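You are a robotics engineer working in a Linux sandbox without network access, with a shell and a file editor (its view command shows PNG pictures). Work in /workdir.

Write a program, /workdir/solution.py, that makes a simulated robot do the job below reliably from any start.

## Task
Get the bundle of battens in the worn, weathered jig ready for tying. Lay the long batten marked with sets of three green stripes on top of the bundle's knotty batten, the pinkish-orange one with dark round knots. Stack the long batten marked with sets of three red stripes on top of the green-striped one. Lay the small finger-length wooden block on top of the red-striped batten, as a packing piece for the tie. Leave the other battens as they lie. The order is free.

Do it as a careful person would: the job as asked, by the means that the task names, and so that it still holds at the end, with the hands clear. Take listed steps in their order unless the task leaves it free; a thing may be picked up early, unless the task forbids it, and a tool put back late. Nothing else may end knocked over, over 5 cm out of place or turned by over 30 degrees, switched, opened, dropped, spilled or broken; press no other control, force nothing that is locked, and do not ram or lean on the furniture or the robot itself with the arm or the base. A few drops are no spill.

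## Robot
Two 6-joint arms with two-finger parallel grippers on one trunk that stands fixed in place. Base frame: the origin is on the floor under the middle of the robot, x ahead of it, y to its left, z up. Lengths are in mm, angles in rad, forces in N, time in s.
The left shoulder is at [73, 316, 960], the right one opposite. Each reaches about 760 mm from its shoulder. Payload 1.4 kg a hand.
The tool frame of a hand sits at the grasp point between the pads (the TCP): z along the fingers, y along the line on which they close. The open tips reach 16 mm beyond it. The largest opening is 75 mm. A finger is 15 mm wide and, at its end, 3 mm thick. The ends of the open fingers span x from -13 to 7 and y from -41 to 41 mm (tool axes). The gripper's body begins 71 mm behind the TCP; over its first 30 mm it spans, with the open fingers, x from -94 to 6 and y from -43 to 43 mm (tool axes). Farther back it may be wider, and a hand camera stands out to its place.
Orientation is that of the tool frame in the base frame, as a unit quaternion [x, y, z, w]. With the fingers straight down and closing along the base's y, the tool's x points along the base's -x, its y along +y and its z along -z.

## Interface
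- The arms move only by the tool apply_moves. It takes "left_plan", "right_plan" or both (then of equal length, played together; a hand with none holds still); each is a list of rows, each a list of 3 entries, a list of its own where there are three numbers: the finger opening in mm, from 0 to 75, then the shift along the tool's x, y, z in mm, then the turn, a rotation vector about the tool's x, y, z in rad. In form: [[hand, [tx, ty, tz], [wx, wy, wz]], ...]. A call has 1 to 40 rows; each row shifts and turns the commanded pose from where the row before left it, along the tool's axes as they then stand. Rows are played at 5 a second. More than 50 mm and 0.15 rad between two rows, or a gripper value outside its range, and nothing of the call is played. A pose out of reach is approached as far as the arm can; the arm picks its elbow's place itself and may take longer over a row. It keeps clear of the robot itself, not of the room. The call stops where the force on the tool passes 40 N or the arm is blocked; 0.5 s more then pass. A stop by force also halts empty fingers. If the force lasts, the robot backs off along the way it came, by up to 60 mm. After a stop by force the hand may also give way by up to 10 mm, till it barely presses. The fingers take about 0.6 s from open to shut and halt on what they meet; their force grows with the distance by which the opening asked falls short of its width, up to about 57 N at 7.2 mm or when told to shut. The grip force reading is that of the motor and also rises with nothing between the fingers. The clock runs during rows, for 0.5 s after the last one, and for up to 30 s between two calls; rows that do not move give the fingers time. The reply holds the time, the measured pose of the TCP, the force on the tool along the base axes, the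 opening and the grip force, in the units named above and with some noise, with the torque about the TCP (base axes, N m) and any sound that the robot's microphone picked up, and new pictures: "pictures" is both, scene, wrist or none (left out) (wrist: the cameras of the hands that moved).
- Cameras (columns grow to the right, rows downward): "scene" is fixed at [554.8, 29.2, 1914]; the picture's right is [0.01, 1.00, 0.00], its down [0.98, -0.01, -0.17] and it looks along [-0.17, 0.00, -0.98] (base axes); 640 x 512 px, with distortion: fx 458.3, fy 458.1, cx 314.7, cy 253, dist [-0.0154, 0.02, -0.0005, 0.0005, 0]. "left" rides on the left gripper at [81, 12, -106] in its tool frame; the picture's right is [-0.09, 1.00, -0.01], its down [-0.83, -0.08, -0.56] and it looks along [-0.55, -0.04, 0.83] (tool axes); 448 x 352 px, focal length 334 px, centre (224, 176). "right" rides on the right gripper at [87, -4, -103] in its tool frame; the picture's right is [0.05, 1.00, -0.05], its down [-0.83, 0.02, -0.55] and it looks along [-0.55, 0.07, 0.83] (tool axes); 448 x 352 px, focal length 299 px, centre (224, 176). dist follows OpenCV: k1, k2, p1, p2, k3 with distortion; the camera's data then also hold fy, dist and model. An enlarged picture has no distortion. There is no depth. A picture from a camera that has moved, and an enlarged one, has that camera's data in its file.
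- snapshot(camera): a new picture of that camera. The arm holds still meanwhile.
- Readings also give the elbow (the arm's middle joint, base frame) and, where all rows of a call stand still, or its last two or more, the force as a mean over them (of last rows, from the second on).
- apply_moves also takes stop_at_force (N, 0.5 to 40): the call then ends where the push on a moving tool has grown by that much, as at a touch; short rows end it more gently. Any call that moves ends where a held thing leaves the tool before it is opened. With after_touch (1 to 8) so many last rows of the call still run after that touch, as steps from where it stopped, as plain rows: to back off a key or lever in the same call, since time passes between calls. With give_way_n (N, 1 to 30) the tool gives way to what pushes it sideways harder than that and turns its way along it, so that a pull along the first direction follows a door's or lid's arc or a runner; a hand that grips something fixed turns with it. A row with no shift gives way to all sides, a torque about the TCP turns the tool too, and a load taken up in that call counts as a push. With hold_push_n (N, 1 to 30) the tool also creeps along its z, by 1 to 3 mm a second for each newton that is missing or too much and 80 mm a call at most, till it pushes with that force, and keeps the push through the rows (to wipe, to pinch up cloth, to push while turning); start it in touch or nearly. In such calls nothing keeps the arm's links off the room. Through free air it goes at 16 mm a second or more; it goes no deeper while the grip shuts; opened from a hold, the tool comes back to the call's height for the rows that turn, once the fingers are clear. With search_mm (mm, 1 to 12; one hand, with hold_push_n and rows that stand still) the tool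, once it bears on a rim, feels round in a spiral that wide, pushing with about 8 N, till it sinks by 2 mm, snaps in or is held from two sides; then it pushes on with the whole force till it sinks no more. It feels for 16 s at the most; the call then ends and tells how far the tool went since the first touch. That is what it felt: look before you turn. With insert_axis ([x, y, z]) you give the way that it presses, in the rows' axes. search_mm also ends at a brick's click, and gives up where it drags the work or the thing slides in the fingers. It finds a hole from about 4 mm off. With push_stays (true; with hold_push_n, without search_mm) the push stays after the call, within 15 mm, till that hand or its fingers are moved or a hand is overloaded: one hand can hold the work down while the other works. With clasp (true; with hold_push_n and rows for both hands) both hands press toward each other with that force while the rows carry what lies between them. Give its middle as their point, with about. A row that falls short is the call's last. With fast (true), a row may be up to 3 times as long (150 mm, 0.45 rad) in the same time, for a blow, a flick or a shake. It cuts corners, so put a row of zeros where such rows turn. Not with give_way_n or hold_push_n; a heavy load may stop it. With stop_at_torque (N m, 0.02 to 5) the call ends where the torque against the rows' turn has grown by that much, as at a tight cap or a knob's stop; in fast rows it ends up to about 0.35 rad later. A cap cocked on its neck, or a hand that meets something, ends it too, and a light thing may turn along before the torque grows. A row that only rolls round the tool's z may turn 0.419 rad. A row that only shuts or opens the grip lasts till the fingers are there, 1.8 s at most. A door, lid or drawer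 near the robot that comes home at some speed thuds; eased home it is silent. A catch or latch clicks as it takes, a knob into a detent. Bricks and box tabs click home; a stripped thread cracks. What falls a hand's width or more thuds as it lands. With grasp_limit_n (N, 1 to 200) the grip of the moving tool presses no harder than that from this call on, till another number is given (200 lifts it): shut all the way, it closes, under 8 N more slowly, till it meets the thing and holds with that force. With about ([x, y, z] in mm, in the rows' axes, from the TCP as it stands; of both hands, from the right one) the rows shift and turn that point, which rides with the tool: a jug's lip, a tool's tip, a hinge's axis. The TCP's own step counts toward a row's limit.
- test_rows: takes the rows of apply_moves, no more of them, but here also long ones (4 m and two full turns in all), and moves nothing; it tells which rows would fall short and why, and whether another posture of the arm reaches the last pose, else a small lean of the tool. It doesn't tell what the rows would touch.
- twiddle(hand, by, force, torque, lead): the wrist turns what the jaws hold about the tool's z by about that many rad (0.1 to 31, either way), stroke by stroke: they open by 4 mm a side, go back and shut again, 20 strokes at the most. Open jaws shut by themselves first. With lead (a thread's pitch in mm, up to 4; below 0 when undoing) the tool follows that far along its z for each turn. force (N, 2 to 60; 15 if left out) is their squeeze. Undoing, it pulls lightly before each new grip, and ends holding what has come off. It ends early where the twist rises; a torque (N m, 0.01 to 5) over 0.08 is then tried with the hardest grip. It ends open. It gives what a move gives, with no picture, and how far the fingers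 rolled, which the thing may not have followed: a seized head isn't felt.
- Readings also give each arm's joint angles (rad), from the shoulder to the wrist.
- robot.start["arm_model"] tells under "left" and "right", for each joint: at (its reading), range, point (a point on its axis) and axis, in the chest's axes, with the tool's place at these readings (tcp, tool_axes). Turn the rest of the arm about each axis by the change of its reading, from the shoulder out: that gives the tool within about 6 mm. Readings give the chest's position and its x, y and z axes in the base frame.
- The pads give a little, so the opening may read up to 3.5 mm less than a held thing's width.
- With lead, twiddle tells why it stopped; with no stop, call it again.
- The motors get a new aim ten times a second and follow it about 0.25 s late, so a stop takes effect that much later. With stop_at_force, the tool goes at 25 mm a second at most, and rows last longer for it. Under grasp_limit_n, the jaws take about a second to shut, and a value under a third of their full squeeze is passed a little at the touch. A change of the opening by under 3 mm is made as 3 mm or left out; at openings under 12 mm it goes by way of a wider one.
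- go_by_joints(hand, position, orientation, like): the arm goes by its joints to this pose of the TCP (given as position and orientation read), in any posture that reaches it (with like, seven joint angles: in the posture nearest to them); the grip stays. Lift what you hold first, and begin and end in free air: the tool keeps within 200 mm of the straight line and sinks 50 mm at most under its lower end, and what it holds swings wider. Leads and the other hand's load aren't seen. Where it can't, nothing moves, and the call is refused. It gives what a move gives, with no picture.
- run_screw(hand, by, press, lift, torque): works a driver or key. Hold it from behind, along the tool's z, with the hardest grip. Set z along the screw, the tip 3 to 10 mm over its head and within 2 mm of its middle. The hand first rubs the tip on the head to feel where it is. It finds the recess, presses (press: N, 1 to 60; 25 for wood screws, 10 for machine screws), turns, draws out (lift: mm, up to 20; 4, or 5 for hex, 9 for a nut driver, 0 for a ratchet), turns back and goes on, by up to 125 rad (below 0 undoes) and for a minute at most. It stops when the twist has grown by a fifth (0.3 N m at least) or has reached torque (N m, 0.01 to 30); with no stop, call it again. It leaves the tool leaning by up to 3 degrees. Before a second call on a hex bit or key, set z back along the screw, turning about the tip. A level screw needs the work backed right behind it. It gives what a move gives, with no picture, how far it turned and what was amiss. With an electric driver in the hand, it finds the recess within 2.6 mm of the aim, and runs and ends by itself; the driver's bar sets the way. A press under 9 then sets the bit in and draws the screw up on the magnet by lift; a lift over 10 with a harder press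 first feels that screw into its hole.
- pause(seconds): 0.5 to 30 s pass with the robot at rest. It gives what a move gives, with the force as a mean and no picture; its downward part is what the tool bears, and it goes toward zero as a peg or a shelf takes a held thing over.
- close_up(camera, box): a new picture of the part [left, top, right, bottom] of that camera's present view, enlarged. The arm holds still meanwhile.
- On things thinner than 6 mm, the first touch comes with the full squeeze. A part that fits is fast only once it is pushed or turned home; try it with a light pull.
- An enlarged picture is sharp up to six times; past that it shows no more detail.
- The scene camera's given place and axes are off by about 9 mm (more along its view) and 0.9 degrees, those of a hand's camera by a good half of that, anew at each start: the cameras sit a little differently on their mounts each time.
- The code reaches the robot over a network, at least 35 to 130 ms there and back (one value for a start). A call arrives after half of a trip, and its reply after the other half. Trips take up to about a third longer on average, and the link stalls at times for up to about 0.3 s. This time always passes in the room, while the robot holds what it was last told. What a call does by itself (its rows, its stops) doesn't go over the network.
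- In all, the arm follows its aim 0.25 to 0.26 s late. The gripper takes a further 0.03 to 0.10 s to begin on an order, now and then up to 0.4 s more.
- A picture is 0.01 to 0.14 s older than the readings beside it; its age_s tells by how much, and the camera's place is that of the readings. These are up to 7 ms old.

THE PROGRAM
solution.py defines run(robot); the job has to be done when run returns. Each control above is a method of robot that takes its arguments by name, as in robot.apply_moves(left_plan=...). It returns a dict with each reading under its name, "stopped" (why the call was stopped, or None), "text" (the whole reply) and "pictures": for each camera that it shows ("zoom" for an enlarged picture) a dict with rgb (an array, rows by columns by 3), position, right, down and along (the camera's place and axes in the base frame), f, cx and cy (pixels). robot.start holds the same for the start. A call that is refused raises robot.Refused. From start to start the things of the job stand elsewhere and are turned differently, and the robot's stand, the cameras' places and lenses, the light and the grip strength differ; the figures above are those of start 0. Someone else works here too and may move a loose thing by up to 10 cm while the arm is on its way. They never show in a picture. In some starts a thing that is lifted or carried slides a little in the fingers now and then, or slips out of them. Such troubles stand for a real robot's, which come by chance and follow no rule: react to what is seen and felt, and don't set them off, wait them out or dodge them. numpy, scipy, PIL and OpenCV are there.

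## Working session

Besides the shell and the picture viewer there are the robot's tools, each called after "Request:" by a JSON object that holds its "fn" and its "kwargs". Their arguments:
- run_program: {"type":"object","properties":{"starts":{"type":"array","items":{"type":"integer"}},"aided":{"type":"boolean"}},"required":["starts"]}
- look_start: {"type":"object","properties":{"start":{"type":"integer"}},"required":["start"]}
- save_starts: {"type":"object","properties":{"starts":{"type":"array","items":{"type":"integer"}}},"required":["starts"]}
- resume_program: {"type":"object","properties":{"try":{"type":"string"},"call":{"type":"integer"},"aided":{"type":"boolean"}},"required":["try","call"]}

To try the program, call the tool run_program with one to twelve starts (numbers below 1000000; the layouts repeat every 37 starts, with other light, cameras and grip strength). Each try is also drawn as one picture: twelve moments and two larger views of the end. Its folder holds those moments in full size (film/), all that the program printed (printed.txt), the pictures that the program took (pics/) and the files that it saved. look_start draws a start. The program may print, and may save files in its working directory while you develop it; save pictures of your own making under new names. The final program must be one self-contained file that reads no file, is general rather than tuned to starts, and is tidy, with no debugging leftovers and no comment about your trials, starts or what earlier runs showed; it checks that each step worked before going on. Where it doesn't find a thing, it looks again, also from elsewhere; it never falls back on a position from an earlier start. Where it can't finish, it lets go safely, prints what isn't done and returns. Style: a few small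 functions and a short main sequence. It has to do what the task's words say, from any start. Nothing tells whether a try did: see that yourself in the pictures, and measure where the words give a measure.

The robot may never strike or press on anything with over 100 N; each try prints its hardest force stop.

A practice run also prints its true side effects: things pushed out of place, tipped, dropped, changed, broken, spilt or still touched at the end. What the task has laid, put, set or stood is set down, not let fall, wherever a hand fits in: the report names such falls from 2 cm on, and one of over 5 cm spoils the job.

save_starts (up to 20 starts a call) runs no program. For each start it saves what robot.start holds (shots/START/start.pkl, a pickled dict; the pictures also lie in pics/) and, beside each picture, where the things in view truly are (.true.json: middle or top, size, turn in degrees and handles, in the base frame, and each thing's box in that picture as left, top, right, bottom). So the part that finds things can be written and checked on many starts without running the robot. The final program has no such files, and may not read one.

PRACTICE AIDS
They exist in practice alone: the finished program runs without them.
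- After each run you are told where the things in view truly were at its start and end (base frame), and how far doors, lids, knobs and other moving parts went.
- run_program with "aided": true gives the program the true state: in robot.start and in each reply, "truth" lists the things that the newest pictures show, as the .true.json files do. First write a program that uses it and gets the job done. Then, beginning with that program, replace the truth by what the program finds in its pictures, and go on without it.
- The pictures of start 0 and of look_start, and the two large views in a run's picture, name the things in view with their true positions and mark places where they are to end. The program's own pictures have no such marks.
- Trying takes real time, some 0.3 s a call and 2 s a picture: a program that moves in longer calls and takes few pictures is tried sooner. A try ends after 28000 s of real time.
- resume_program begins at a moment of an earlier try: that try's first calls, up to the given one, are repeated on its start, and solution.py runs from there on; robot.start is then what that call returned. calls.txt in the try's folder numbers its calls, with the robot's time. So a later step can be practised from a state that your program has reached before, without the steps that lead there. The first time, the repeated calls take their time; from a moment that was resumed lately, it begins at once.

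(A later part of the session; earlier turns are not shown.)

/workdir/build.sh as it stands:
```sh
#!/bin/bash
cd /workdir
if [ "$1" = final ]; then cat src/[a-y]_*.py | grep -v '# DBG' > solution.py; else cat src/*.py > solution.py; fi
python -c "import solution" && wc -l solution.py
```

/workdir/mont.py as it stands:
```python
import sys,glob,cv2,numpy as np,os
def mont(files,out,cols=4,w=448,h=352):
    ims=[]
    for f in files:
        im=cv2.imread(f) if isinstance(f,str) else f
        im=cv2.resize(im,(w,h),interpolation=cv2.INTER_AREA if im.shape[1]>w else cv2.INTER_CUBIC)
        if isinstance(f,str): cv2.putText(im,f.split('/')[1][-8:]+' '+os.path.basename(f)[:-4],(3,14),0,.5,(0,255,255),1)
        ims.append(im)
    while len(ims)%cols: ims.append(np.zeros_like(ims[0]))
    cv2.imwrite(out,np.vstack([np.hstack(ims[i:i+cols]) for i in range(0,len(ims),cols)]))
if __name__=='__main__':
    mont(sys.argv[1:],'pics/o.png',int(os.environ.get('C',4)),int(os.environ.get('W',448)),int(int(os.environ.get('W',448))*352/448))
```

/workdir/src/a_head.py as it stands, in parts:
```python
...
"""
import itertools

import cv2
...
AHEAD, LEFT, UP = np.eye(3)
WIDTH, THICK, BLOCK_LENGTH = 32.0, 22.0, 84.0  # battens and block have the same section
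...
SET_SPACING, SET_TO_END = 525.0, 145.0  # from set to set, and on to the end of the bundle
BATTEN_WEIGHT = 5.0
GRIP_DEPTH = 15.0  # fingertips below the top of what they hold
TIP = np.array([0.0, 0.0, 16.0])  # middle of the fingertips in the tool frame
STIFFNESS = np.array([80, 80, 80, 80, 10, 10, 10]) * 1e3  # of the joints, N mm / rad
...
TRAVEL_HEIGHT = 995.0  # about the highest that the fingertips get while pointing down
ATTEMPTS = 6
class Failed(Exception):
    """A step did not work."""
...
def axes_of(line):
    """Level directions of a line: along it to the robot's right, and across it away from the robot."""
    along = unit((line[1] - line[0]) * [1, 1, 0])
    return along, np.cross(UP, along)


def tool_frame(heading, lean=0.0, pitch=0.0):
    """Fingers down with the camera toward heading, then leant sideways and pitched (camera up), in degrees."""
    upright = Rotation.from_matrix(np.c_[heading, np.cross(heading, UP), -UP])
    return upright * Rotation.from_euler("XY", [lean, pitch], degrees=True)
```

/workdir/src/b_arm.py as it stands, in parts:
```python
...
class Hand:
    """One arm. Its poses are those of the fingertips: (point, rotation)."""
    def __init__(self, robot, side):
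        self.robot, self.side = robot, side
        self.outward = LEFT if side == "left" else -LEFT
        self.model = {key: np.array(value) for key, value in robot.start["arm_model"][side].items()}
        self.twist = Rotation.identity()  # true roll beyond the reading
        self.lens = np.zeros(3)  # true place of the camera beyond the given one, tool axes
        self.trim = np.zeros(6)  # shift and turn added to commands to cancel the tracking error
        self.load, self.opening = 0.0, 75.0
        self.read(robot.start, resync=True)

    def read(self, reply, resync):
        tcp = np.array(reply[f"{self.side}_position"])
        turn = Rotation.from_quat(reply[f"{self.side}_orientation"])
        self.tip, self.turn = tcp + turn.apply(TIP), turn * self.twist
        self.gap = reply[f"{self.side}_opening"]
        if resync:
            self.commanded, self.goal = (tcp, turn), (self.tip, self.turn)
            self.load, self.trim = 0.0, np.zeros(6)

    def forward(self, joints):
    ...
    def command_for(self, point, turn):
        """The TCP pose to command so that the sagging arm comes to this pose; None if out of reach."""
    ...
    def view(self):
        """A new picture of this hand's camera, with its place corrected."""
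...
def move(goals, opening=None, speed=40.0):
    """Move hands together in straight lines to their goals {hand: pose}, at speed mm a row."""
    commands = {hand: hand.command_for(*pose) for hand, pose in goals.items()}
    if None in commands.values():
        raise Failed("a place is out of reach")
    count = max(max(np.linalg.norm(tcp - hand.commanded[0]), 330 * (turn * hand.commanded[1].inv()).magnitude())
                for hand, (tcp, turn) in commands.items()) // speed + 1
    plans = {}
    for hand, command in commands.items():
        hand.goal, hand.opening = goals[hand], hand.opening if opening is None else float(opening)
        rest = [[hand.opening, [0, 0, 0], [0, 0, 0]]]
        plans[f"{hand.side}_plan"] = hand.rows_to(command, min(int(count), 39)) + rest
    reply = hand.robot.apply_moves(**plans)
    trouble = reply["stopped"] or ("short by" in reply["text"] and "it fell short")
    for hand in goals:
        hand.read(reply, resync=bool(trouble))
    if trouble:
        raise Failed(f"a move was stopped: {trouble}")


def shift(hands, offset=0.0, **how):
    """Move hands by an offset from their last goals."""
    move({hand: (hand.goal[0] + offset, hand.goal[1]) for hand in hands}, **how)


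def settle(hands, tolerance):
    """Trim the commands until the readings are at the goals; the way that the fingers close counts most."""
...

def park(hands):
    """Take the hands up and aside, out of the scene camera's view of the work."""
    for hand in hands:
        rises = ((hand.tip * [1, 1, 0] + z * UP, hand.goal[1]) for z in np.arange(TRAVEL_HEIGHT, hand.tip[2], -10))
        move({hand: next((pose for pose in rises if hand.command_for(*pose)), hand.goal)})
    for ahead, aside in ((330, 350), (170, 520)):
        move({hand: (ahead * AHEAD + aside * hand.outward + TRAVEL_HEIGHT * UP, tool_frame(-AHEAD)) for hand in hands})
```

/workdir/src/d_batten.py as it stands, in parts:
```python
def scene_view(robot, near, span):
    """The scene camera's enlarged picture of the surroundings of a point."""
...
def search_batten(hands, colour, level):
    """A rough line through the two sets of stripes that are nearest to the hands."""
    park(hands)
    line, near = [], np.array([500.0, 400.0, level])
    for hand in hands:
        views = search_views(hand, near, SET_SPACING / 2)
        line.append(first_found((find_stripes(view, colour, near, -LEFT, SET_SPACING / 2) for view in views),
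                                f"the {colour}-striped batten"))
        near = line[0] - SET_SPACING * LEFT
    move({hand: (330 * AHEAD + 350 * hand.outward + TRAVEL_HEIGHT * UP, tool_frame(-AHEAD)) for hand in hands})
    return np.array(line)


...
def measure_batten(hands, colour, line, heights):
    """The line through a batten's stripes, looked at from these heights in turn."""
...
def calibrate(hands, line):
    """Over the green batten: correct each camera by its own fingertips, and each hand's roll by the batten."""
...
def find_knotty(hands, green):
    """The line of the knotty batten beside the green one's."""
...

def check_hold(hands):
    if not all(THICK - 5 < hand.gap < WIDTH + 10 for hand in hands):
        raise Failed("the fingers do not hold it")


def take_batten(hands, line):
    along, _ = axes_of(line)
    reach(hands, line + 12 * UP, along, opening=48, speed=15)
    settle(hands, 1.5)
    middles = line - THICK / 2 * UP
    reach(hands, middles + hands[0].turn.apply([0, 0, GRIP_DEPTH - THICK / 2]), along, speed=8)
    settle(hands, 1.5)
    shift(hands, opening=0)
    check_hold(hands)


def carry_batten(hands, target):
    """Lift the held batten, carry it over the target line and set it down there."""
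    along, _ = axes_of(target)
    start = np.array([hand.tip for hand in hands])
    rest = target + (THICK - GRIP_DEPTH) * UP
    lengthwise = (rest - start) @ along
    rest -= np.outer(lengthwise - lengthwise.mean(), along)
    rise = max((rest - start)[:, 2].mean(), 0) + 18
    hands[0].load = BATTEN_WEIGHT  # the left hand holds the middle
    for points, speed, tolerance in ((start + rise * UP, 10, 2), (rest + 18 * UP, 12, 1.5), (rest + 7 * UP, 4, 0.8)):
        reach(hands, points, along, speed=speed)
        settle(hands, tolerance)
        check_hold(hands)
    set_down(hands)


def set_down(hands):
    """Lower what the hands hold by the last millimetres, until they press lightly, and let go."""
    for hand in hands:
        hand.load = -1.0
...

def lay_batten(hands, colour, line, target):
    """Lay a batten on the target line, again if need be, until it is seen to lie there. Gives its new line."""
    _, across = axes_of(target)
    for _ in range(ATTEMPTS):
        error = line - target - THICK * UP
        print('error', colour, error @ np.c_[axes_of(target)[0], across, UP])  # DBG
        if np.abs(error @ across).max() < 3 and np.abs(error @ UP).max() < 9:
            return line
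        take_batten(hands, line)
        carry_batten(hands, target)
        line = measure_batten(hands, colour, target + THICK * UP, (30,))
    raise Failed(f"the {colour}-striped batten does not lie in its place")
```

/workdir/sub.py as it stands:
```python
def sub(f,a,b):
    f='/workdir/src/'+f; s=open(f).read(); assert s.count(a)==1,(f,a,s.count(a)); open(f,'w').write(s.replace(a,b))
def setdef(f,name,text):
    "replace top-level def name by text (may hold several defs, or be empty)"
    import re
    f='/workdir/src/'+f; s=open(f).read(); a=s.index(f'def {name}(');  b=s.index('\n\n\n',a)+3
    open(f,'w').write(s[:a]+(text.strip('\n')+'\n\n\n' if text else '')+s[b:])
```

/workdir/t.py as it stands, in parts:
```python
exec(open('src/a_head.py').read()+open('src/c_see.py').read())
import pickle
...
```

```bash
cd /workdir && python - <<'E'
from sub import *
sub('b_arm.py','''        self.trim = np.zeros(6)  # shift and turn added to commands to cancel the tracking error
        self.load, self.opening = 0.0, 75.0
        self.read(robot.start, resync=True)

    def read(self, reply, resync):
        tcp = np.array(reply[f"{self.side}_position"])
        turn = Rotation.from_quat(reply[f"{self.side}_orientation"])
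        self.tip, self.turn = tcp + turn.apply(TIP), turn * self.twist
        self.gap = reply[f"{self.side}_opening"]
        if resync:
            self.commanded, self.goal = (tcp, turn), (self.tip, self.turn)
            self.load, self.trim = 0.0, np.zeros(6)
''','''        self.opening = 75.0
        self.read(robot.start)
        self.resync()

    def read(self, reply):
        tcp = np.array(reply[f"{self.side}_position"])
        turn = Rotation.from_quat(reply[f"{self.side}_orientation"])
        self.reading, self.gap = (tcp, turn), reply[f"{self.side}_opening"]
        self.tip, self.turn = tcp + turn.apply(TIP), turn * self.twist

    def resync(self):
        """Go on from where the arm is read to be."""
        self.commanded, self.goal = self.reading, (self.tip, self.turn)
        self.relax()

    def relax(self):
        self.load = 0.0  # weight that the commands allow for
        self.trim = np.zeros(6)  # shift and turn that cancel the tracking error

    def holds(self):
        return self.opening == 0 and self.gap > THICK / 2
''')
sub('b_arm.py','''        hand.read(reply, resync=bool(trouble))
''','''        hand.read(reply)
        if trouble:
            hand.resync()
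''')
sub('b_arm.py','''    if trouble:
        raise Failed(f"a move''','''    if trouble:
        print(reply["text"][:400])  # DBG
        raise Failed(f"a move''')
setdef('b_arm.py','reach','''
def lean_for(hands, points, along):
    """How far the hands have to lean out to get to points on or over a batten."""
    spare = 8 * np.cross(UP, along) + 8 * UP
    for lean in range(0, 60, 2):
        if all(hand.command_for(point + spare, tool_frame(along, lean, PITCH)) for hand, point in zip(hands, points)):
            return lean
    raise Failed("a place is out of reach")


def reach(hands, points, along, lean=None, **how):
    """Bring the fingertips to points on or over a batten."""
    turn = tool_frame(along, lean_for(hands, points, along) if lean is None else lean, PITCH)
    move({hand: (point, turn) for hand, point in zip(hands, points)}, **how)


def rise(hand):
    """Raise a hand as far as it gets, up to the height at which it travels."""
    rises = ((hand.tip * [1, 1, 0] + z * UP, hand.goal[1]) for z in np.arange(TRAVEL_HEIGHT, hand.tip[2], -10))
    move({hand: next((pose for pose in rises if hand.command_for(*pose)), hand.goal)})


def stand_by(hands, ahead=330, aside=350):
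    move({hand: (ahead * AHEAD + aside * hand.outward + TRAVEL_HEIGHT * UP, tool_frame(-AHEAD)) for hand in hands})
''')
setdef('b_arm.py','park','''
def park(hands):
    """Take the hands up and aside, out of the scene camera's view of the work."""
    for hand in hands:
        hand.relax()
        rise(hand)
    stand_by(hands)
    stand_by(hands, 170, 520)
    for hand in hands:
        if np.linalg.norm(hand.tip - hand.goal[0]) > 8:
            print('resync', hand.side, hand.tip - hand.goal[0])  # DBG
            hand.resync()


def check_hold(hands):
    if not all(hand.holds() for hand in hands):
        raise Failed("the fingers do not hold it")


def grip(hands):
    shift(hands, opening=0)
    check_hold(hands)


def set_down(hands):
    """Lower what the hands hold by the last millimetres, until they press lightly, and open them."""
    for hand in hands:
        hand.load = -1.0
    shift(hands, -7 * UP, speed=4)
    shift(hands, opening=min(max(hand.gap for hand in hands) + 14, 75))
    for hand in hands:
        hand.relax()


def let_go(hands):
    """After a mishap: lower whatever is still held until it rests on something, and open the hands."""
    holding = sinking = [hand for hand in hands if hand.holds()]
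    with contextlib.suppress(Failed):
        while sinking:
            heights = {hand: hand.tip[2] for hand in sinking}
            shift(sinking, -20 * UP, speed=5)
            sinking = [hand for hand in sinking if hand.tip[2] < heights[hand] - 8]
    if holding:
        shift(holding, opening=60)
''')
sub('a_head.py','import itertools\n','import contextlib\nimport itertools\n')
sub('a_head.py','TIP = np','PITCH = -15.0  # of the hands at work, camera down\nTIP = np')
sub('d_batten.py','    move({hand: (330 * AHEAD + 350 * hand.outward + TRAVEL_HEIGHT * UP, tool_frame(-AHEAD)) for hand in hands})\n','    stand_by(hands)\n')
for n in ('check_hold','set_down'): setdef('d_batten.py',n,'')
setdef('d_batten.py','take_batten','''
def take_batten(hands, line):
    """Slide the fingers down on both sides of a batten, no wider open than it needs, and grip."""
    along, _ = axes_of(line)
    middles = line - THICK / 2 * UP
    lean = lean_for(hands, middles, along)
    pointing = tool_frame(along, lean, PITCH).apply(UP)
    sine, cosine = np.sin(np.radians(lean)), np.cos(np.radians(lean))
    reach(hands, middles - (THICK + WIDTH / 2 * sine) * pointing, along, lean, speed=15,
          opening=WIDTH * cosine + THICK * sine + 12)
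    settle(hands, 1.5)
    reach(hands, middles + (GRIP_DEPTH - THICK / 2 + max(lean - 18, 0) / 2) * pointing, along, lean, speed=8)
    settle(hands, 2.0)
    grip(hands)
''')
setdef('d_batten.py','carry_batten','''
def carry_batten(hands, target):
    """Lift the held batten, carry it over the target line and set it down there."""
    along, _ = axes_of(target)
    start = np.array([hand.tip for hand in hands])
    rest = target + (THICK - GRIP_DEPTH) * UP
    lengthwise = (rest - start) @ along
    rest -= np.outer(lengthwise - lengthwise.mean(), along)
    lift = max((rest - start)[:, 2].mean(), 0) + 18
    for hand, load in zip(hands, (BATTEN_WEIGHT, 0.0)):  # the left hand holds the middle
        hand.relax()
        hand.load = load
    for points, speed, tolerance in ((start + lift * UP, 10, 3), (rest + 18 * UP, 12, 2), (rest + 7 * UP, 4, 0.9)):
        reach(hands, points, along, speed=speed)
        settle(hands, tolerance)
        check_hold(hands)
    set_down(hands)
    shift(hands, -35 * hands[0].turn.apply(UP), speed=10)
''')
setdef('d_batten.py','lay_batten','''
def survey(hands):
    """Calibrate the hands and give the line of the knotty batten."""
    green = measure_batten(hands, "green", search_batten(hands, "green", TRAVEL_HEIGHT - 100), (95,))
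    calibrate(hands, green)
    return find_knotty(hands, measure_batten(hands, "green", green, (40,)))


def lay_batten(hands, colour, target, level):
    """Find a batten at about this level and lay it on the target line until it is seen to lie there.

    One that the hands must lean far out for does not sit square in them, so it is first laid nearer.
    """
    _, across = axes_of(target)
    line = measure_batten(hands, colour, search_batten(hands, colour, level), (100, 45))
    for _ in range(ATTEMPTS):
        aside, above = ((line - target - THICK * UP) @ np.c_[across, UP]).T
        print('error', colour, aside, above)  # DBG
        if np.abs(aside).max() < 3 and np.abs(above).max() < 9:
            return line
        far_out = aside.max() > 150 and lean_for(hands, line, axes_of(line)[0]) > 18
        take_batten(hands, line)
        print('gaps', [hand.gap for hand in hands], far_out)  # DBG
        place = target + 135 * across + np.outer(above, UP) if far_out else target
        carry_batten(hands, place)
        line = measure_batten(hands, colour, place + THICK * UP, (45,))
    raise Failed(f"the {colour}-striped batten does not lie in its place")
''')
E
cat > src/f_main.py <<'E'
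def persist(step, hands, *details):
    """Do a step; after a mishap let go safely and begin it anew."""
    for attempts_left in reversed(range(ATTEMPTS)):
        try:
            return step(hands, *details)
        except (Failed, hands[0].robot.Refused) as mishap:
            print(f"{step.__name__}: {mishap}")
            with contextlib.suppress(Failed):
                let_go(hands)
            if not attempts_left:
                raise Failed(mishap) from None


def run(robot):
    hands = Hand(robot, "left"), Hand(robot, "right")
    knotty = persist(survey, hands)
    level = knotty[:, 2].mean()
    green = persist(lay_batten, hands, "green", knotty, level + THICK)
    red = persist(lay_batten, hands, "red", green, level - THICK)
    park(hands)
    along, across = axes_of(knotty)
    end = knotty[1] + SET_TO_END * along - 104 * UP
    VIEWS.clear()
    VIEWS.append(dict(end=end, along=along, knotty=knotty, green=green, red=red))
    scene_view(robot, end + 140 * along + 90 * across, 300)
    h = hands[1]
    stand_by([h])
    for u, v, z, p in ((-100, 0, 195, -15), (0, -20, 180, 10), (0, 130, 180, 10), (200, 130, 180, 10), (400, 40, 180, 20), (200, 0, 180, 10), (110, 33, 70, -15), (50, 33, 40, -15), (50, -30, 40, -15), (50, 110, 40, -15)):
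        pt = end + u * along + v * across + z * UP
        pose = next(((pt, tool_frame(along, l, p)) for l in range(0, 50, 5) if h.command_for(pt + 8 * across, tool_frame(along, l, p))), None)
        if pose: move({h: pose})
        h.view()
    park(hands)


E
sed -i 's/\[-700:\]/[-330:]/; s/(.  mv., .view.)/("  mv", "view", "cal", "twist", "knot")/' src/z_dev.py; ./build.sh
```

```text
564 solution.py
```

Request:
{"fn": "run_program", "kwargs": {"starts": [0,5,6,14,18,21,22,24,27,31,35,26]}}

```text
start 0: the program ran to its end; ended at 192 s after 170 calls; force stops 0; side effects: none; picture: runs/011_start0/film.png
truly, at the start (base frame, mm): green-marked batten middle [553.0, 357.0, 887.0], turned -96.0 degrees; knotty batten middle [484.0, 351.0, 865.0], turned -97.0 degrees; red-marked batten middle [612.0, 342.0, 843.0], turned -96.0 degrees; short batten end middle [561.0, -351.0, 783.0], turned 26.0 degrees; wooden batten middle [484.0, 355.0, 843.0], turned -97.0 degrees; wooden batten middle [517.0, 351.0, 865.0], turned -97.0 degrees; wooden batten middle [516.0, 348.0, 843.0], turned -97.0 degrees; wooden batten middle [551.0, 359.0, 865.0], turned -97.0 degrees; wooden batten middle [549.0, 340.0, 843.0], turned -97.0 degrees
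truly, at the end (base frame, mm): green-marked batten middle [525.0, 357.0, 887.0], turned -94.0 degrees; knotty batten middle [484.0, 351.0, 865.0], turned -97.0 degrees; red-marked batten middle [526.0, 360.0, 909.0], turned -94.0 degrees; short batten end middle [561.0, -351.0, 783.0], turned 26.0 degrees; wooden batten middle [484.0, 355.0, 843.0], turned -97.0 degrees; wooden batten middle [517.0, 351.0, 865.0], turned -97.0 degrees; wooden batten middle [516.0, 348.0, 843.0], turned -97.0 degrees; wooden batten middle [554.0, 358.0, 865.0], turned -96.0 degrees
error green [65.8 74.7] [-0.  -0.1]
gaps [31.9, 32.4] False
error green [ 0.5 -2.4] [0.2 1.8]
error red [127.1 137.3] [-65.5 -69.2]
gaps [31.9, 32.0] False
error red [ 3.1 -0.5] [-0.4 -1.2]
gaps [31.9, 32.0] False
error red [ 1.1 -2. ] [-0.4 -1. ]

start 5: the program ran to its end; ended at 388 s after 317 calls; force stops 0; side effects: none; picture: runs/011_start5/film.png
truly, at the start (base frame, mm): green-marked batten middle [496.0, 392.0, 894.0], turned -90.0 degrees; knotty batten middle [428.0, 379.0, 872.0], turned -91.0 degrees; red-marked batten middle [556.0, 383.0, 850.0], turned -90.0 degrees; short batten end middle [495.0, -254.0, 790.0], turned 24.0 degrees; wooden batten middle [428.0, 383.0, 850.0], turned -91.0 degrees; wooden batten middle [461.0, 382.0, 872.0], turned -91.0 degrees; wooden batten middle [461.0, 379.0, 850.0], turned -91.0 degrees; wooden batten middle [493.0, 393.0, 872.0], turned -91.0 degrees; wooden batten middle [493.0, 375.0, 850.0], turned -91.0 degrees
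truly, at the end (base frame, mm): green-marked batten middle [430.0, 390.0, 894.0], turned -91.0 degrees; knotty batten middle [428.0, 379.0, 872.0], turned -91.0 degrees; red-marked batten middle [435.0, 391.0, 916.0], turned -92.0 degrees; short batten end middle [495.0, -254.0, 790.0], turned 24.0 degrees; wooden batten middle [461.0, 382.0, 872.0], turned -91.0 degrees; wooden batten middle [428.0, 383.0, 850.0], turned -91.0 degrees; wooden batten middle [461.0, 379.0, 850.0], turned -91.0 degrees; wooden batten middle [493.0, 393.0, 872.0], turned -91.0 degrees; wooden batten middle [493.0, 375.0, 850.0], turned -91.0 degrees; wooden batten middle [764.0, 337.0, 790.0], turned -93.0 degrees; wooden batten middle [782.0, 429.0, 812.0], turned -93.0 degrees
direct_stdout(out): _run(robot)
                                          ~~~~^^^^^^^
  File "solution.py", line 522, in run
    red = persist(lay_batten, hands, "red", green, level - THICK)
  File "solution.py", line 514, in persist
    raise Failed(mishap) from None
<run_path>.Failed: the left hand does not see the red stripes

start 6: the program ran to its end; ended at 0 s after 0 calls; force stops 0; side effects: none; picture: runs/011_start6/film.png
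truly, at the start (base frame, mm): green-marked batten middle [531.0, 343.0, 882.0], turned -96.0 degrees; knotty batten middle [462.0, 338.0, 860.0], turned -97.0 degrees; red-marked batten middle [590.0, 328.0, 838.0], turned -96.0 degrees; short batten end middle [417.0, -297.0, 778.0], turned 78.0 degrees; wooden batten middle [462.0, 342.0, 838.0], turned -97.0 degrees; wooden batten middle [495.0, 338.0, 860.0], turned -97.0 degrees; wooden batten middle [494.0, 334.0, 838.0], turned -97.0 degrees; wooden batten middle [529.0, 345.0, 860.0], turned -97.0 degrees; wooden batten middle [527.0, 327.0, 838.0], turned -97.0 degrees
truly, at the end (base frame, mm): green-marked batten middle [531.0, 343.0, 882.0], turned -96.0 degrees; knotty batten middle [462.0, 338.0, 860.0], turned -97.0 degrees; red-marked batten middle [590.0, 328.0, 838.0], turned -96.0 degrees; short batten end middle [417.0, -297.0, 778.0], turned 78.0 degrees; wooden batten middle [462.0, 342.0, 838.0], turned -97.0 degrees; wooden batten middle [495.0, 338.0, 860.0], turned -97.0 degrees; wooden batten middle [494.0, 334.0, 838.0], turned -97.0 degrees; wooden batten middle [529.0, 345.0, 860.0], turned -97.0 degrees; wooden batten middle [527.0, 327.0, 838.0], turned -97.0 degrees
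tion.py", line 561, in run
    with contextlib.redirect_stdout(out): _run(robot)
                                          ~~~~^^^^^^^
  File "solution.py", line 519, in run
    knotty = persist(survey, hands)
  File "solution.py", line 514, in persist
    raise Failed(mishap) from None
<run_path>.Failed: a place is out of reach

start 14: the program ran to its end; ended at 191 s after 153 calls; force stops 0; side effects: none; picture: runs/011_start14/film.png
truly, at the start (base frame, mm): green-marked batten middle [505.0, 460.0, 878.0], turned -89.0 degrees; knotty batten middle [436.0, 446.0, 856.0], turned -90.0 degrees; red-marked batten middle [585.0, 493.0, 834.0], turned -87.0 degrees; short batten end middle [486.0, -172.0, 774.0], turned 53.0 degrees; wooden batten middle [436.0, 450.0, 834.0], turned -90.0 degrees; wooden batten middle [469.0, 450.0, 856.0], turned -90.0 degrees; wooden batten middle [469.0, 447.0, 834.0], turned -90.0 degrees; wooden batten middle [502.0, 461.0, 856.0], turned -90.0 degrees; wooden batten middle [502.0, 443.0, 834.0], turned -90.0 degrees
truly, at the end (base frame, mm): green-marked batten middle [439.0, 458.0, 878.0], turned -90.0 degrees; knotty batten middle [436.0, 446.0, 856.0], turned -90.0 degrees; red-marked batten middle [441.0, 457.0, 900.0], turned -90.0 degrees; short batten end middle [486.0, -172.0, 774.0], turned 53.0 degrees; wooden batten middle [436.0, 450.0, 834.0], turned -90.0 degrees; wooden batten middle [469.0, 450.0, 856.0], turned -90.0 degrees; wooden batten middle [469.0, 447.0, 834.0], turned -90.0 degrees; wooden batten middle [502.0, 461.0, 856.0], turned -90.0 degrees; wooden batten middle [502.0, 443.0, 834.0], turned -90.0 degrees
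 ~~~~^^^^^^^
  File "solution.py", line 534, in run
    if pose: move({h: pose})
             ~~~~^^^^^^^^^^^
  File "solution.py", line 554, in move
    try: _move(goals, **k)
         ~~~~~^^^^^^^^^^^^
  File "solution.py", line 135, in move
    raise Failed("a place is out of reach")
<run_path>.Failed: a place is out of reach

start 18: the program ran to its end; ended at 250 s after 211 calls; force stops 0; side effects: none; picture: runs/011_start18/film.png
truly, at the start (base frame, mm): green-marked batten middle [539.0, 417.0, 885.0], turned -90.0 degrees; knotty batten middle [471.0, 404.0, 863.0], turned -91.0 degrees; red-marked batten middle [630.0, 445.0, 841.0], turned -90.0 degrees; short batten end middle [426.0, -171.0, 781.0], turned -130.0 degrees; wooden batten middle [471.0, 408.0, 841.0], turned -91.0 degrees; wooden batten middle [503.0, 407.0, 863.0], turned -91.0 degrees; wooden batten middle [503.0, 404.0, 841.0], turned -91.0 degrees; wooden batten middle [536.0, 418.0, 863.0], turned -91.0 degrees; wooden batten middle [536.0, 400.0, 841.0], turned -91.0 degrees
truly, at the end (base frame, mm): green-marked batten middle [470.0, 419.0, 885.0], turned -90.0 degrees; knotty batten middle [471.0, 404.0, 863.0], turned -91.0 degrees; red-marked batten middle [503.0, 419.0, 902.0], turned -88.0 degrees; short batten end middle [426.0, -171.0, 781.0], turned -130.0 degrees; wooden batten middle [471.0, 408.0, 841.0], turned -91.0 degrees; wooden batten middle [502.0, 407.0, 863.0], turned -91.0 degrees; wooden batten middle [535.0, 418.0, 863.0], turned -91.0 degrees; wooden batten middle [536.0, 400.0, 841.0], turned -91.0 degrees
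error green [67.  76.8] [-1.2 -0.9]
gaps [32.9, 31.8] False
error green [2.6 3.4] [-1.1 -1.6]
gaps [31.8, 32.5] False
error green [-3.   1.9] [-1.  -1.5]
error red [165.  170.3] [-65.5 -61.7]
gaps [37.4, 37.4] True
error red [141.5 138.8] [-65.4 -63.3]
gaps [32.5, 31.8] False
error red [2. 2.] [-0.3 -0.5]

start 21: the program ran to its end; ended at 260 s after 203 calls; force stops 0; side effects: none; picture: runs/011_start21/film.png
truly, at the start (base frame, mm): green-marked batten middle [525.0, 460.0, 881.0], turned -87.0 degrees; knotty batten middle [457.0, 444.0, 859.0], turned -88.0 degrees; red-marked batten middle [632.0, 495.0, 837.0], turned -84.0 degrees; short batten end middle [542.0, -304.0, 777.0], turned 55.0 degrees; wooden batten middle [457.0, 448.0, 837.0], turned -88.0 degrees; wooden batten middle [490.0, 449.0, 859.0], turned -88.0 degrees; wooden batten middle [490.0, 445.0, 837.0], turned -88.0 degrees; wooden batten middle [522.0, 461.0, 859.0], turned -88.0 degrees; wooden batten middle [523.0, 443.0, 837.0], turned -88.0 degrees
truly, at the end (base frame, mm): green-marked batten middle [489.0, 457.0, 881.0], turned -85.0 degrees; knotty batten middle [453.0, 443.0, 859.0], turned -88.0 degrees; red-marked batten middle [497.0, 461.0, 903.0], turned -84.0 degrees; short batten end middle [542.0, -304.0, 777.0], turned 55.0 degrees; wooden batten middle [457.0, 448.0, 837.0], turned -88.0 degrees; wooden batten middle [485.0, 448.0, 859.0], turned -88.0 degrees; wooden batten middle [489.0, 445.0, 837.0], turned -88.0 degrees; wooden batten middle [518.0, 459.0, 859.0], turned -88.0 degrees; wooden batten middle [521.0, 443.0, 837.0], turned -88.0 degrees
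error green [66.7 74.2] [-1.2 -0.4]
gaps [31.8, 31.8] False
error green [-0.  -1.5] [0.5 2.4]
error red [178.4 214.3] [-67.3 -70.2]
gaps [37.9, 37.8] True
error red [134.1 135.5] [-65.8 -68.5]
lay_batten: a hand is held up
error red [135.7 138.6] [-68.1 -69.5]
gaps [35.7, 35.8] False
error red [-1. -3.] [-0.8 -1.6]

start 22: the program ran to its end; ended at 192 s after 166 calls; force stops 0; side effects: none; picture: runs/011_start22/film.png
truly, at the start (base frame, mm): green-marked batten middle [550.0, 382.0, 892.0], turned -91.0 degrees; knotty batten middle [482.0, 370.0, 870.0], turned -92.0 degrees; red-marked batten middle [622.0, 292.0, 848.0], turned -91.0 degrees; short batten end middle [427.0, -240.0, 788.0], turned 96.0 degrees; wooden batten middle [482.0, 374.0, 848.0], turned -92.0 degrees; wooden batten middle [515.0, 373.0, 870.0], turned -92.0 degrees; wooden batten middle [515.0, 369.0, 848.0], turned -92.0 degrees; wooden batten middle [548.0, 383.0, 870.0], turned -92.0 degrees; wooden batten middle [547.0, 365.0, 848.0], turned -92.0 degrees
truly, at the end (base frame, mm): green-marked batten middle [482.0, 381.0, 892.0], turned -92.0 degrees; knotty batten middle [482.0, 370.0, 870.0], turned -92.0 degrees; red-marked batten middle [635.0, 292.0, 848.0], turned -92.0 degrees; short batten end middle [427.0, -240.0, 788.0], turned 96.0 degrees; wooden batten middle [548.0, 365.0, 848.0], turned -92.0 degrees; wooden batten middle [548.0, 383.0, 870.0], turned -92.0 degrees; wooden batten middle [515.0, 373.0, 870.0], turned -92.0 degrees; wooden batten middle [482.0, 374.0, 848.0], turned -92.0 degrees; wooden batten middle [817.0, 322.0, 788.0], turned -94.0 degrees; wooden batten middle [837.0, 413.0, 810.0], turned -94.0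 degrees; wooden batten middle [880.0, 345.0, 788.0], turned -95.0 degrees; wooden batten middle [910.0, 360.0, 810.0], turned -95.0 degrees; wooden batten middle [944.0, 409.0, 832.0], turned -94.0 degrees; wooden batten middle [956.0, 340.0, 788.0], turned -92.0 degrees; wooden batten middle [1000.0, 373.0, 832.0], turned -93.0 degrees; wooden batten middle [984.0, 334.0, 810.0], turned -92.0 degrees
direct_stdout(out): _run(robot)
                                          ~~~~^^^^^^^
  File "solution.py", line 522, in run
    red = persist(lay_batten, hands, "red", green, level - THICK)
  File "solution.py", line 514, in persist
    raise Failed(mishap) from None
<run_path>.Failed: the left hand does not see the red stripes

start 24: the program ran to its end; ended at 172 s after 150 calls; force stops 0; side effects: none; picture: runs/011_start24/film.png
truly, at the start (base frame, mm): green-marked batten middle [482.0, 394.0, 891.0], turned -93.0 degrees; knotty batten middle [413.0, 385.0, 869.0], turned -94.0 degrees; red-marked batten middle [541.0, 382.0, 847.0], turned -93.0 degrees; short batten end middle [361.0, -654.0, 787.0], turned 123.0 degrees; wooden batten middle [413.0, 389.0, 847.0], turned -94.0 degrees; wooden batten middle [446.0, 387.0, 869.0], turned -94.0 degrees; wooden batten middle [446.0, 383.0, 847.0], turned -94.0 degrees; wooden batten middle [479.0, 396.0, 869.0], turned -94.0 degrees; wooden batten middle [478.0, 377.0, 847.0], turned -94.0 degrees
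truly, at the end (base frame, mm): green-marked batten middle [416.0, 399.0, 891.0], turned -94.0 degrees; knotty batten middle [413.0, 385.0, 869.0], turned -94.0 degrees; red-marked batten middle [416.0, 396.0, 913.0], turned -95.0 degrees; short batten end middle [361.0, -654.0, 787.0], turned 123.0 degrees; wooden batten middle [413.0, 389.0, 847.0], turned -94.0 degrees; wooden batten middle [446.0, 387.0, 869.0], turned -94.0 degrees; wooden batten middle [479.0, 396.0, 869.0], turned -94.0 degrees; wooden batten middle [478.0, 377.0, 847.0], turned -94.0 degrees
error green [65.6 70.7] [ 0.1 -0.6]
gaps [31.9, 31.6] False
error green [-2.6 -3.4] [0.8 0.7]
gaps [31.9, 31.6] False
error green [ 0.4 -1.9] [0.7 0.5]
error red [126.4 135.2] [-66.9 -67.6]
gaps [31.9, 31.9] False
error red [ 0.5 -2.5] [-0.3 -0.3]

start 27: the program ran to its end; ended at 196 s after 164 calls; force stops 0; side effects: none; picture: runs/011_start27/film.png
truly, at the start (base frame, mm): green-marked batten middle [488.0, 441.0, 882.0], turned -91.0 degrees; knotty batten middle [419.0, 429.0, 860.0], turned -91.0 degrees; red-marked batten middle [537.0, 456.0, 838.0], turned -91.0 degrees; short batten end middle [489.0, -494.0, 778.0], turned -14.0 degrees; wooden batten middle [419.0, 433.0, 838.0], turned -91.0 degrees; wooden batten middle [452.0, 432.0, 860.0], turned -91.0 degrees; wooden batten middle [452.0, 429.0, 838.0], turned -91.0 degrees; wooden batten middle [485.0, 443.0, 860.0], turned -91.0 degrees; wooden batten middle [485.0, 424.0, 838.0], turned -91.0 degrees
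truly, at the end (base frame, mm): green-marked batten middle [487.0, 441.0, 882.0], turned -91.0 degrees; knotty batten middle [419.0, 429.0, 860.0], turned -91.0 degrees; red-marked batten middle [537.0, 456.0, 838.0], turned -91.0 degrees; short batten end middle [489.0, -494.0, 778.0], turned -14.0 degrees; wooden batten middle [485.0, 443.0, 860.0], turned -91.0 degrees; wooden batten middle [452.0, 432.0, 860.0], turned -91.0 degrees; wooden batten middle [485.0, 424.0, 838.0], turned -91.0 degrees; wooden batten middle [452.0, 429.0, 838.0], turned -91.0 degrees; wooden batten middle [419.0, 433.0, 838.0], turned -91.0 degrees; wooden batten middle [755.0, 383.0, 778.0], turned -94.0 degrees; wooden batten middle [774.0, 474.0, 800.0], turned -93.0 degrees; wooden batten middle [818.0, 406.0, 778.0], turned -94.0 degrees; wooden batten middle [848.0, 422.0, 800.0], turned -95.0 degrees; wooden batten middle [881.0, 471.0, 822.0], turned -93.0 degrees; wooden batten middle [816.0, 555.0, 800.0], turned -95.0 degrees; wooden batten middle [893.0, 402.0, 778.0], turned -91.0 degrees
  with contextlib.redirect_stdout(out): _run(robot)
                                          ~~~~^^^^^^^
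  File "solution.py", line 521, in run
    green = persist(lay_batten, hands, "green", knotty, level + THICK)
  File "solution.py", line 514, in persist
    raise Failed(mishap) from None
<run_path>.Failed: a hand is held up

start 31: the program ran to its end; ended at 296 s after 234 calls; force stops 0; side effects: none; picture: runs/011_start31/film.png
truly, at the start (base frame, mm): green-marked batten middle [471.0, 453.0, 891.0], turned -85.0 degrees; knotty batten middle [404.0, 434.0, 869.0], turned -85.0 degrees; red-marked batten middle [569.0, 537.0, 847.0], turned -82.0 degrees; short batten end middle [533.0, -157.0, 787.0], turned -49.0 degrees; wooden batten middle [404.0, 438.0, 847.0], turned -85.0 degrees; wooden batten middle [437.0, 440.0, 869.0], turned -85.0 degrees; wooden batten middle [468.0, 454.0, 869.0], turned -85.0 degrees; wooden batten middle [470.0, 436.0, 847.0], turned -85.0 degrees
truly, at the end (base frame, mm): green-marked batten middle [408.0, 446.0, 891.0], turned -86.0 degrees; knotty batten middle [404.0, 434.0, 869.0], turned -85.0 degrees; red-marked batten middle [410.0, 445.0, 913.0], turned -87.0 degrees; short batten end middle [533.0, -157.0, 787.0], turned -49.0 degrees; wooden batten middle [436.0, 440.0, 869.0], turned -85.0 degrees; wooden batten middle [404.0, 438.0, 847.0], turned -85.0 degrees; wooden batten middle [468.0, 454.0, 869.0], turned -85.0 degrees; wooden batten middle [437.0, 437.0, 847.0], turned -85.0 degrees; wooden batten middle [470.0, 436.0, 847.0], turned -85.0 degrees; wooden batten middle [743.0, 423.0, 787.0], turned -88.0 degrees; wooden batten middle [753.0, 516.0, 809.0], turned -87.0 degrees
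direct_stdout(out): _run(robot)
                                          ~~~~^^^^^^^
  File "solution.py", line 522, in run
    red = persist(lay_batten, hands, "red", green, level - THICK)
  File "solution.py", line 514, in persist
    raise Failed(mishap) from None
<run_path>.Failed: the left hand does not see the red stripes

start 35: the program ran to its end; ended at 190 s after 167 calls; force stops 0; side effects: none; picture: runs/011_start35/film.png
truly, at the start (base frame, mm): green-marked batten middle [565.0, 368.0, 882.0], turned -96.0 degrees; knotty batten middle [495.0, 362.0, 860.0], turned -97.0 degrees; red-marked batten middle [697.0, 378.0, 838.0], turned -101.0 degrees; short batten end middle [418.0, -215.0, 778.0], turned 42.0 degrees; wooden batten middle [496.0, 366.0, 838.0], turned -97.0 degrees; wooden batten middle [528.0, 362.0, 860.0], turned -97.0 degrees; wooden batten middle [528.0, 359.0, 838.0], turned -97.0 degrees; wooden batten middle [562.0, 370.0, 860.0], turned -97.0 degrees; wooden batten middle [560.0, 351.0, 838.0], turned -97.0 degrees
truly, at the end (base frame, mm): green-marked batten middle [501.0, 372.0, 882.0], turned -97.0 degrees; knotty batten middle [495.0, 362.0, 860.0], turned -97.0 degrees; red-marked batten middle [547.0, 370.0, 887.0], turned -95.0 degrees; short batten end middle [418.0, -215.0, 778.0], turned 42.0 degrees; wooden batten middle [496.0, 366.0, 838.0], turned -97.0 degrees; wooden batten middle [527.0, 363.0, 860.0], turned -97.0 degrees
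error green [66.3 72.7] [-1.  -0.5]
gaps [31.9, 31.9] False
error green [-0. -1.] [0.1 0.3]
error red [198.5 159.8] [-66.1 -66.3]
gaps [38.3, 38.3] True
error red [129.5 131.5] [-65.9 -66.2]
gaps [31.9, 31.9] False
error red [ 1.5 -1. ] [-0.2 -0.9]

start 26: the program ran to its end; ended at 186 s after 154 calls; force stops 0; side effects: none; picture: runs/011_start26/film.png
truly, at the start (base frame, mm): green-marked batten middle [476.0, 432.0, 879.0], turned -83.0 degrees; knotty batten middle [410.0, 412.0, 857.0], turned -84.0 degrees; red-marked batten middle [537.0, 431.0, 835.0], turned -83.0 degrees; short batten end middle [711.0, -272.0, 775.0], turned 10.0 degrees; wooden batten middle [409.0, 416.0, 835.0], turned -84.0 degrees; wooden batten middle [442.0, 419.0, 857.0], turned -84.0 degrees; wooden batten middle [442.0, 415.0, 835.0], turned -84.0 degrees; wooden batten middle [473.0, 434.0, 857.0], turned -84.0 degrees; wooden batten middle [475.0, 415.0, 835.0], turned -84.0 degrees
truly, at the end (base frame, mm): green-marked batten middle [409.0, 426.0, 879.0], turned -84.0 degrees; knotty batten middle [410.0, 412.0, 857.0], turned -84.0 degrees; red-marked batten middle [407.0, 424.0, 901.0], turned -84.0 degrees; short batten end middle [711.0, -272.0, 775.0], turned 10.0 degrees; wooden batten middle [409.0, 416.0, 835.0], turned -84.0 degrees; wooden batten middle [441.0, 419.0, 857.0], turned -84.0 degrees; wooden batten middle [471.0, 433.0, 857.0], turned -84.0 degrees; wooden batten middle [475.0, 415.0, 835.0], turned -84.0 degrees
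 ~~~~^^^^^^^
  File "solution.py", line 534, in run
    if pose: move({h: pose})
             ~~~~^^^^^^^^^^^
  File "solution.py", line 554, in move
    try: _move(goals, **k)
         ~~~~~^^^^^^^^^^^^
  File "solution.py", line 135, in move
    raise Failed("a place is out of reach")
<run_path>.Failed: a place is out of reach
```

```bash
cd /workdir && for s in 0 21 5 14 18 22 24 26 27 31 35; do echo "== $s $(grep -A1 -E '^knots' runs/011_start$s/log.txt | tr -d '\n' | tr -s ' ') $(grep -E '^(cal|twist)' runs/011_start$s/log.txt | tr -d '\n' | tr -s ' ')"; done; for s in 5 22 31 27; do echo == $s; grep -vE '^(  mv|cal|twist|knot| )' runs/011_start$s/log.txt | awk '/^view/{v=$2;next}{print v": "$0}' | head -14; done; python -c "
import pickle;r=pickle.load(open('shots/6/start.pkl','rb'));print(r['left_position'],r['right_position'],r['left_joint angles'],r['right_joint angles'])"
```

```text
== 0 knots [[-204. -66.] [-154. -72.]] cal left [-4.2 3.3 -0.1] [ 0. 0.1 -0. -0.1]twist [ 0. 0. -0.5]cal right [-0.7 3.1 -1.2] [ 0. -0.2 -0. 0.2]twist [ 0. 0. -4.5]
== 21 knots [[-196. -70.] [-150. -70.]] cal left [-15.5 3.6 13.4] [ 0.3 6.2 -0.3 -5.9]twist [0. 0. 0.5]cal right [-1.6 0.9 2.6] [ 0.1 -1. -0.1 1.1]twist [ 0. 0. -1.5]
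== 5 knots [[-196. -68.] [-156. -70.]] cal left [-0.5 0.6 -1.9] [ 0. 0.3 -0. -0.3]twist [0. 0. 3.5]cal right [-1.6 2.1 -4. ] [-0.1 1. 0.1 -1. ]twist [ 0. 0. -4.5]
== 14 knots [[-202. -66.] [-162. -68.]] cal left [-2.9 4.2 0.6] [ 0.8 4.7 -0.8 -4.5]twist [0. 0. 0.]cal right [-2.5 -0.3 10.8] [ 0. 0.5 -0. -0.5]twist [0. 0. 3.]
== 18 knots [[-194. -70.] [-160. -70.]] cal left [ 0.5 2.8 -6.2] [ 0.3 3.1 -0.3 -3.1]twist [0. 0. 0.5]cal right [ 6.9 2.1 -0.5] [-0. -0.3 0. 0.4]twist [ 0. 0. -6.]
== 22 knots [[-216. -68.] [-154. -68.]] cal left [ 3.5 -0.3 -14.2] [-0. -0.1 0. 0.1]twist [0. 0. 2.5]cal right [-10.4 -1.6 3.5] [ 0. -0.4 -0. 0.4]twist [ 0. 0. -2.5]
== 24 knots [[-204. -66.] [-160. -64.]] cal left [-4. 0.4 -1.3] [-0. 0.5 0. -0.5]twist [0. 0. 0.]cal right [-10.6 -4.6 10.3] [-0. 0.1 0. -0.1]twist [0. 0. 3.5]
== 26 knots [[-202. -68.] [-148. -66.]] cal left [-16.6 3.5 10.2] [ 0.5 3.4 -0.5 -3.3]twist [0. 0. 0.]cal right [ 2.9 -2.3 -0. ] [ 0. 4.1 -0. -4.1]twist [ 0. 0. -2.]
== 27 knots [[-210. -66.] [-170. -68.]] cal left [-1. -0.7 -1.8] [ 0. 0.3 -0. -0.2]twist [0. 0. 0.5]cal right [-10.2 2.6 14.1] [ 0. -0.3 -0. 0.4]twist [ 0. 0. -4.5]
== 31 knots [[-208. -64.] [-156. -68.]] cal left [-8.5 -1.3 12.1] [-0.2 -1.3 0.2 1.3]twist [ 0. 0. -1.5]cal right [ 4.4 -6.5 -0.2] [ 0. -0.3 -0. 0.3]twist [0. 0. 1.]
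== 35 knots [[-200. -66.] [-156. -68.]] cal left [ 5.8 -0.9 -1.8] [ 0. -0.2 -0. 0.2]twist [ 0. 0. -2.5]cal right [ 0.1 0. -6.2] [-0. 0.2 0. -0.3]twist [0. 0. 2.]
== 5
27: error green [66.9 73.3] [-0.9 -0.1]
27: gaps [32.0, 32.4] False
27: time_s: 71.6
27: left_position: [433.5, 405.4, 902.8]
27: left_orientation: [0.712, -0.69, -0.087, -0.1]
27: left_ft_force: [-1.1, -0.6, 0.4]
27: left_mean force: [-2.22, -0.82, -0.31]
27: left_moment: [0.02, 0.0, 0.03]
27: left_opening: 45.6
27: left_grip_force: 0.2
27: left_joint angles: [-0.276, 0.433, 0.0, 1.581, 1.04, 1.82, 1.316]
27: left_elbow: [186.0, 335.9, 1200.0]
27: left hand out of reach, approached as far as the arm can: r
27: lay_batten: a move was stopped: it fell short
== 22
27: error green [63.9 74.1] [ 0.5 -0.2]
27: gaps [31.6, 32.0] False
29: error green [-1.6  0.1] [1.3 0.7]
35: error red [139.1 145.6] [-66.3 -67.9]
35: lay_batten: the fingers do not hold it
41: error red [145.2 145.8] [-66.3 -68. ]
41: lay_batten: the fingers do not hold it
47: error red [148.8 149.6] [-66.7 -67.6]
47: lay_batten: the fingers do not hold it
50: lay_batten: the left hand does not see the red stripes
53: lay_batten: the left hand does not see the red stripes
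56: lay_batten: the left hand does not see the red stripes
56: Traceback (most recent call last):
56: <run_path>.Failed: the left hand does not see the red stripes
== 31
27: error green [66.3 75.8] [0.  0.2]
27: gaps [31.7, 33.1] False
29: error green [ 0.1 -4.4] [-0.8  0.6]
29: gaps [32.0, 32.0] False
31: error green [ 1.6 -4.3] [-0.7  1.4]
31: gaps [32.0, 32.0] False
33: error green [ 2.1 -1.9] [-0.7  0.8]
39: error red [165.1 202.2] [-59.9 -65.6]
39: gaps [38.5, 38.5] True
41: error red [129.3 135. ] [-63.9 -66. ]
41: gaps [31.7, 32.8] False
41: time_s: 228.7
41: left_position: [409.1, 451.4, 928.1]
41: left_orientation: [0.711, -0.691, -0.09, -0.088]
== 27
27: error green [66.6 81.9] [-0.8 -0.7]
27: lay_batten: the fingers do not hold it
33: error green [66.2 81.9] [-0.7 -0.8]
33: lay_batten: the fingers do not hold it
39: error green [66.1 81.4] [-1.  -0.1]
39: lay_batten: a hand is held up
45: error green [66.3 82.3] [-0.7 -1. ]
45: lay_batten: a hand is held up
51: error green [66.2 82.2] [-0.8 -0.5]
51: lay_batten: a hand is held up
57: error green [65.7 81.9] [-0.8 -0.7]
57: lay_batten: a hand is held up
57: Traceback (most recent call last):
57: <run_path>.Failed: a hand is held up
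[185.6, 526.3, 1034.0] [306.6, -301.6, 884.3] [-0.922, 0.051, 0.0, 1.56, 1.52, 1.581, -0.92] [-0.005, 0.138, 0.0, 2.066, 0.932, 1.573, -0.003]
```

```bash
cd /workdir && ls runs/011_start21/pics | head -30 | tr '\n' ' '; cat runs/011_start21/pics/$(ls runs/011_start21/pics | grep left.json | sed -n 2p); cat > t1.py <<'E'
import glob,cv2,numpy as np
from mont import mont
ims=[]
for s,side in ((21,'left'),(14,'left'),(18,'left'),(26,'right')):
    fs=sorted(glob.glob(f'runs/011_start{s}/pics/*_{side}.png'))
    fs=[f for f in fs if not f.split('/')[-1].startswith('000')]
    L=[cv2.imread(f) for f in fs[1:4]]
    ims+=L+[np.max(L,0)]
mont(ims,'pics/o.png',4)
E
python t1.py
```

```text
000_left.json 000_left.png 000_right.json 000_right.png 000_scene.json 000_scene.png 006_zoom.json 006_zoom.png 007_zoom.json 007_zoom.png 011_left.json 011_left.png 012_right.json 012_right.png 014_left.json 014_left.png 015_right.json 015_right.png 017_left.json 017_left.png 018_right.json 018_right.png 020_left.json 020_left.png 021_right.json 021_right.png 024_left.json 024_left.png 025_left.json 025_left.png {"position": [492.4, 277.1, 1080.3], "right": [-0.9702, 0.0317, -0.2402], "down": [-0.1803, 0.568, 0.803], "along": [0.1618, 0.8224, -0.5454], "f": 277.6, "cx": 224.0, "cy": 176.0, "age_s": 0.039}
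```

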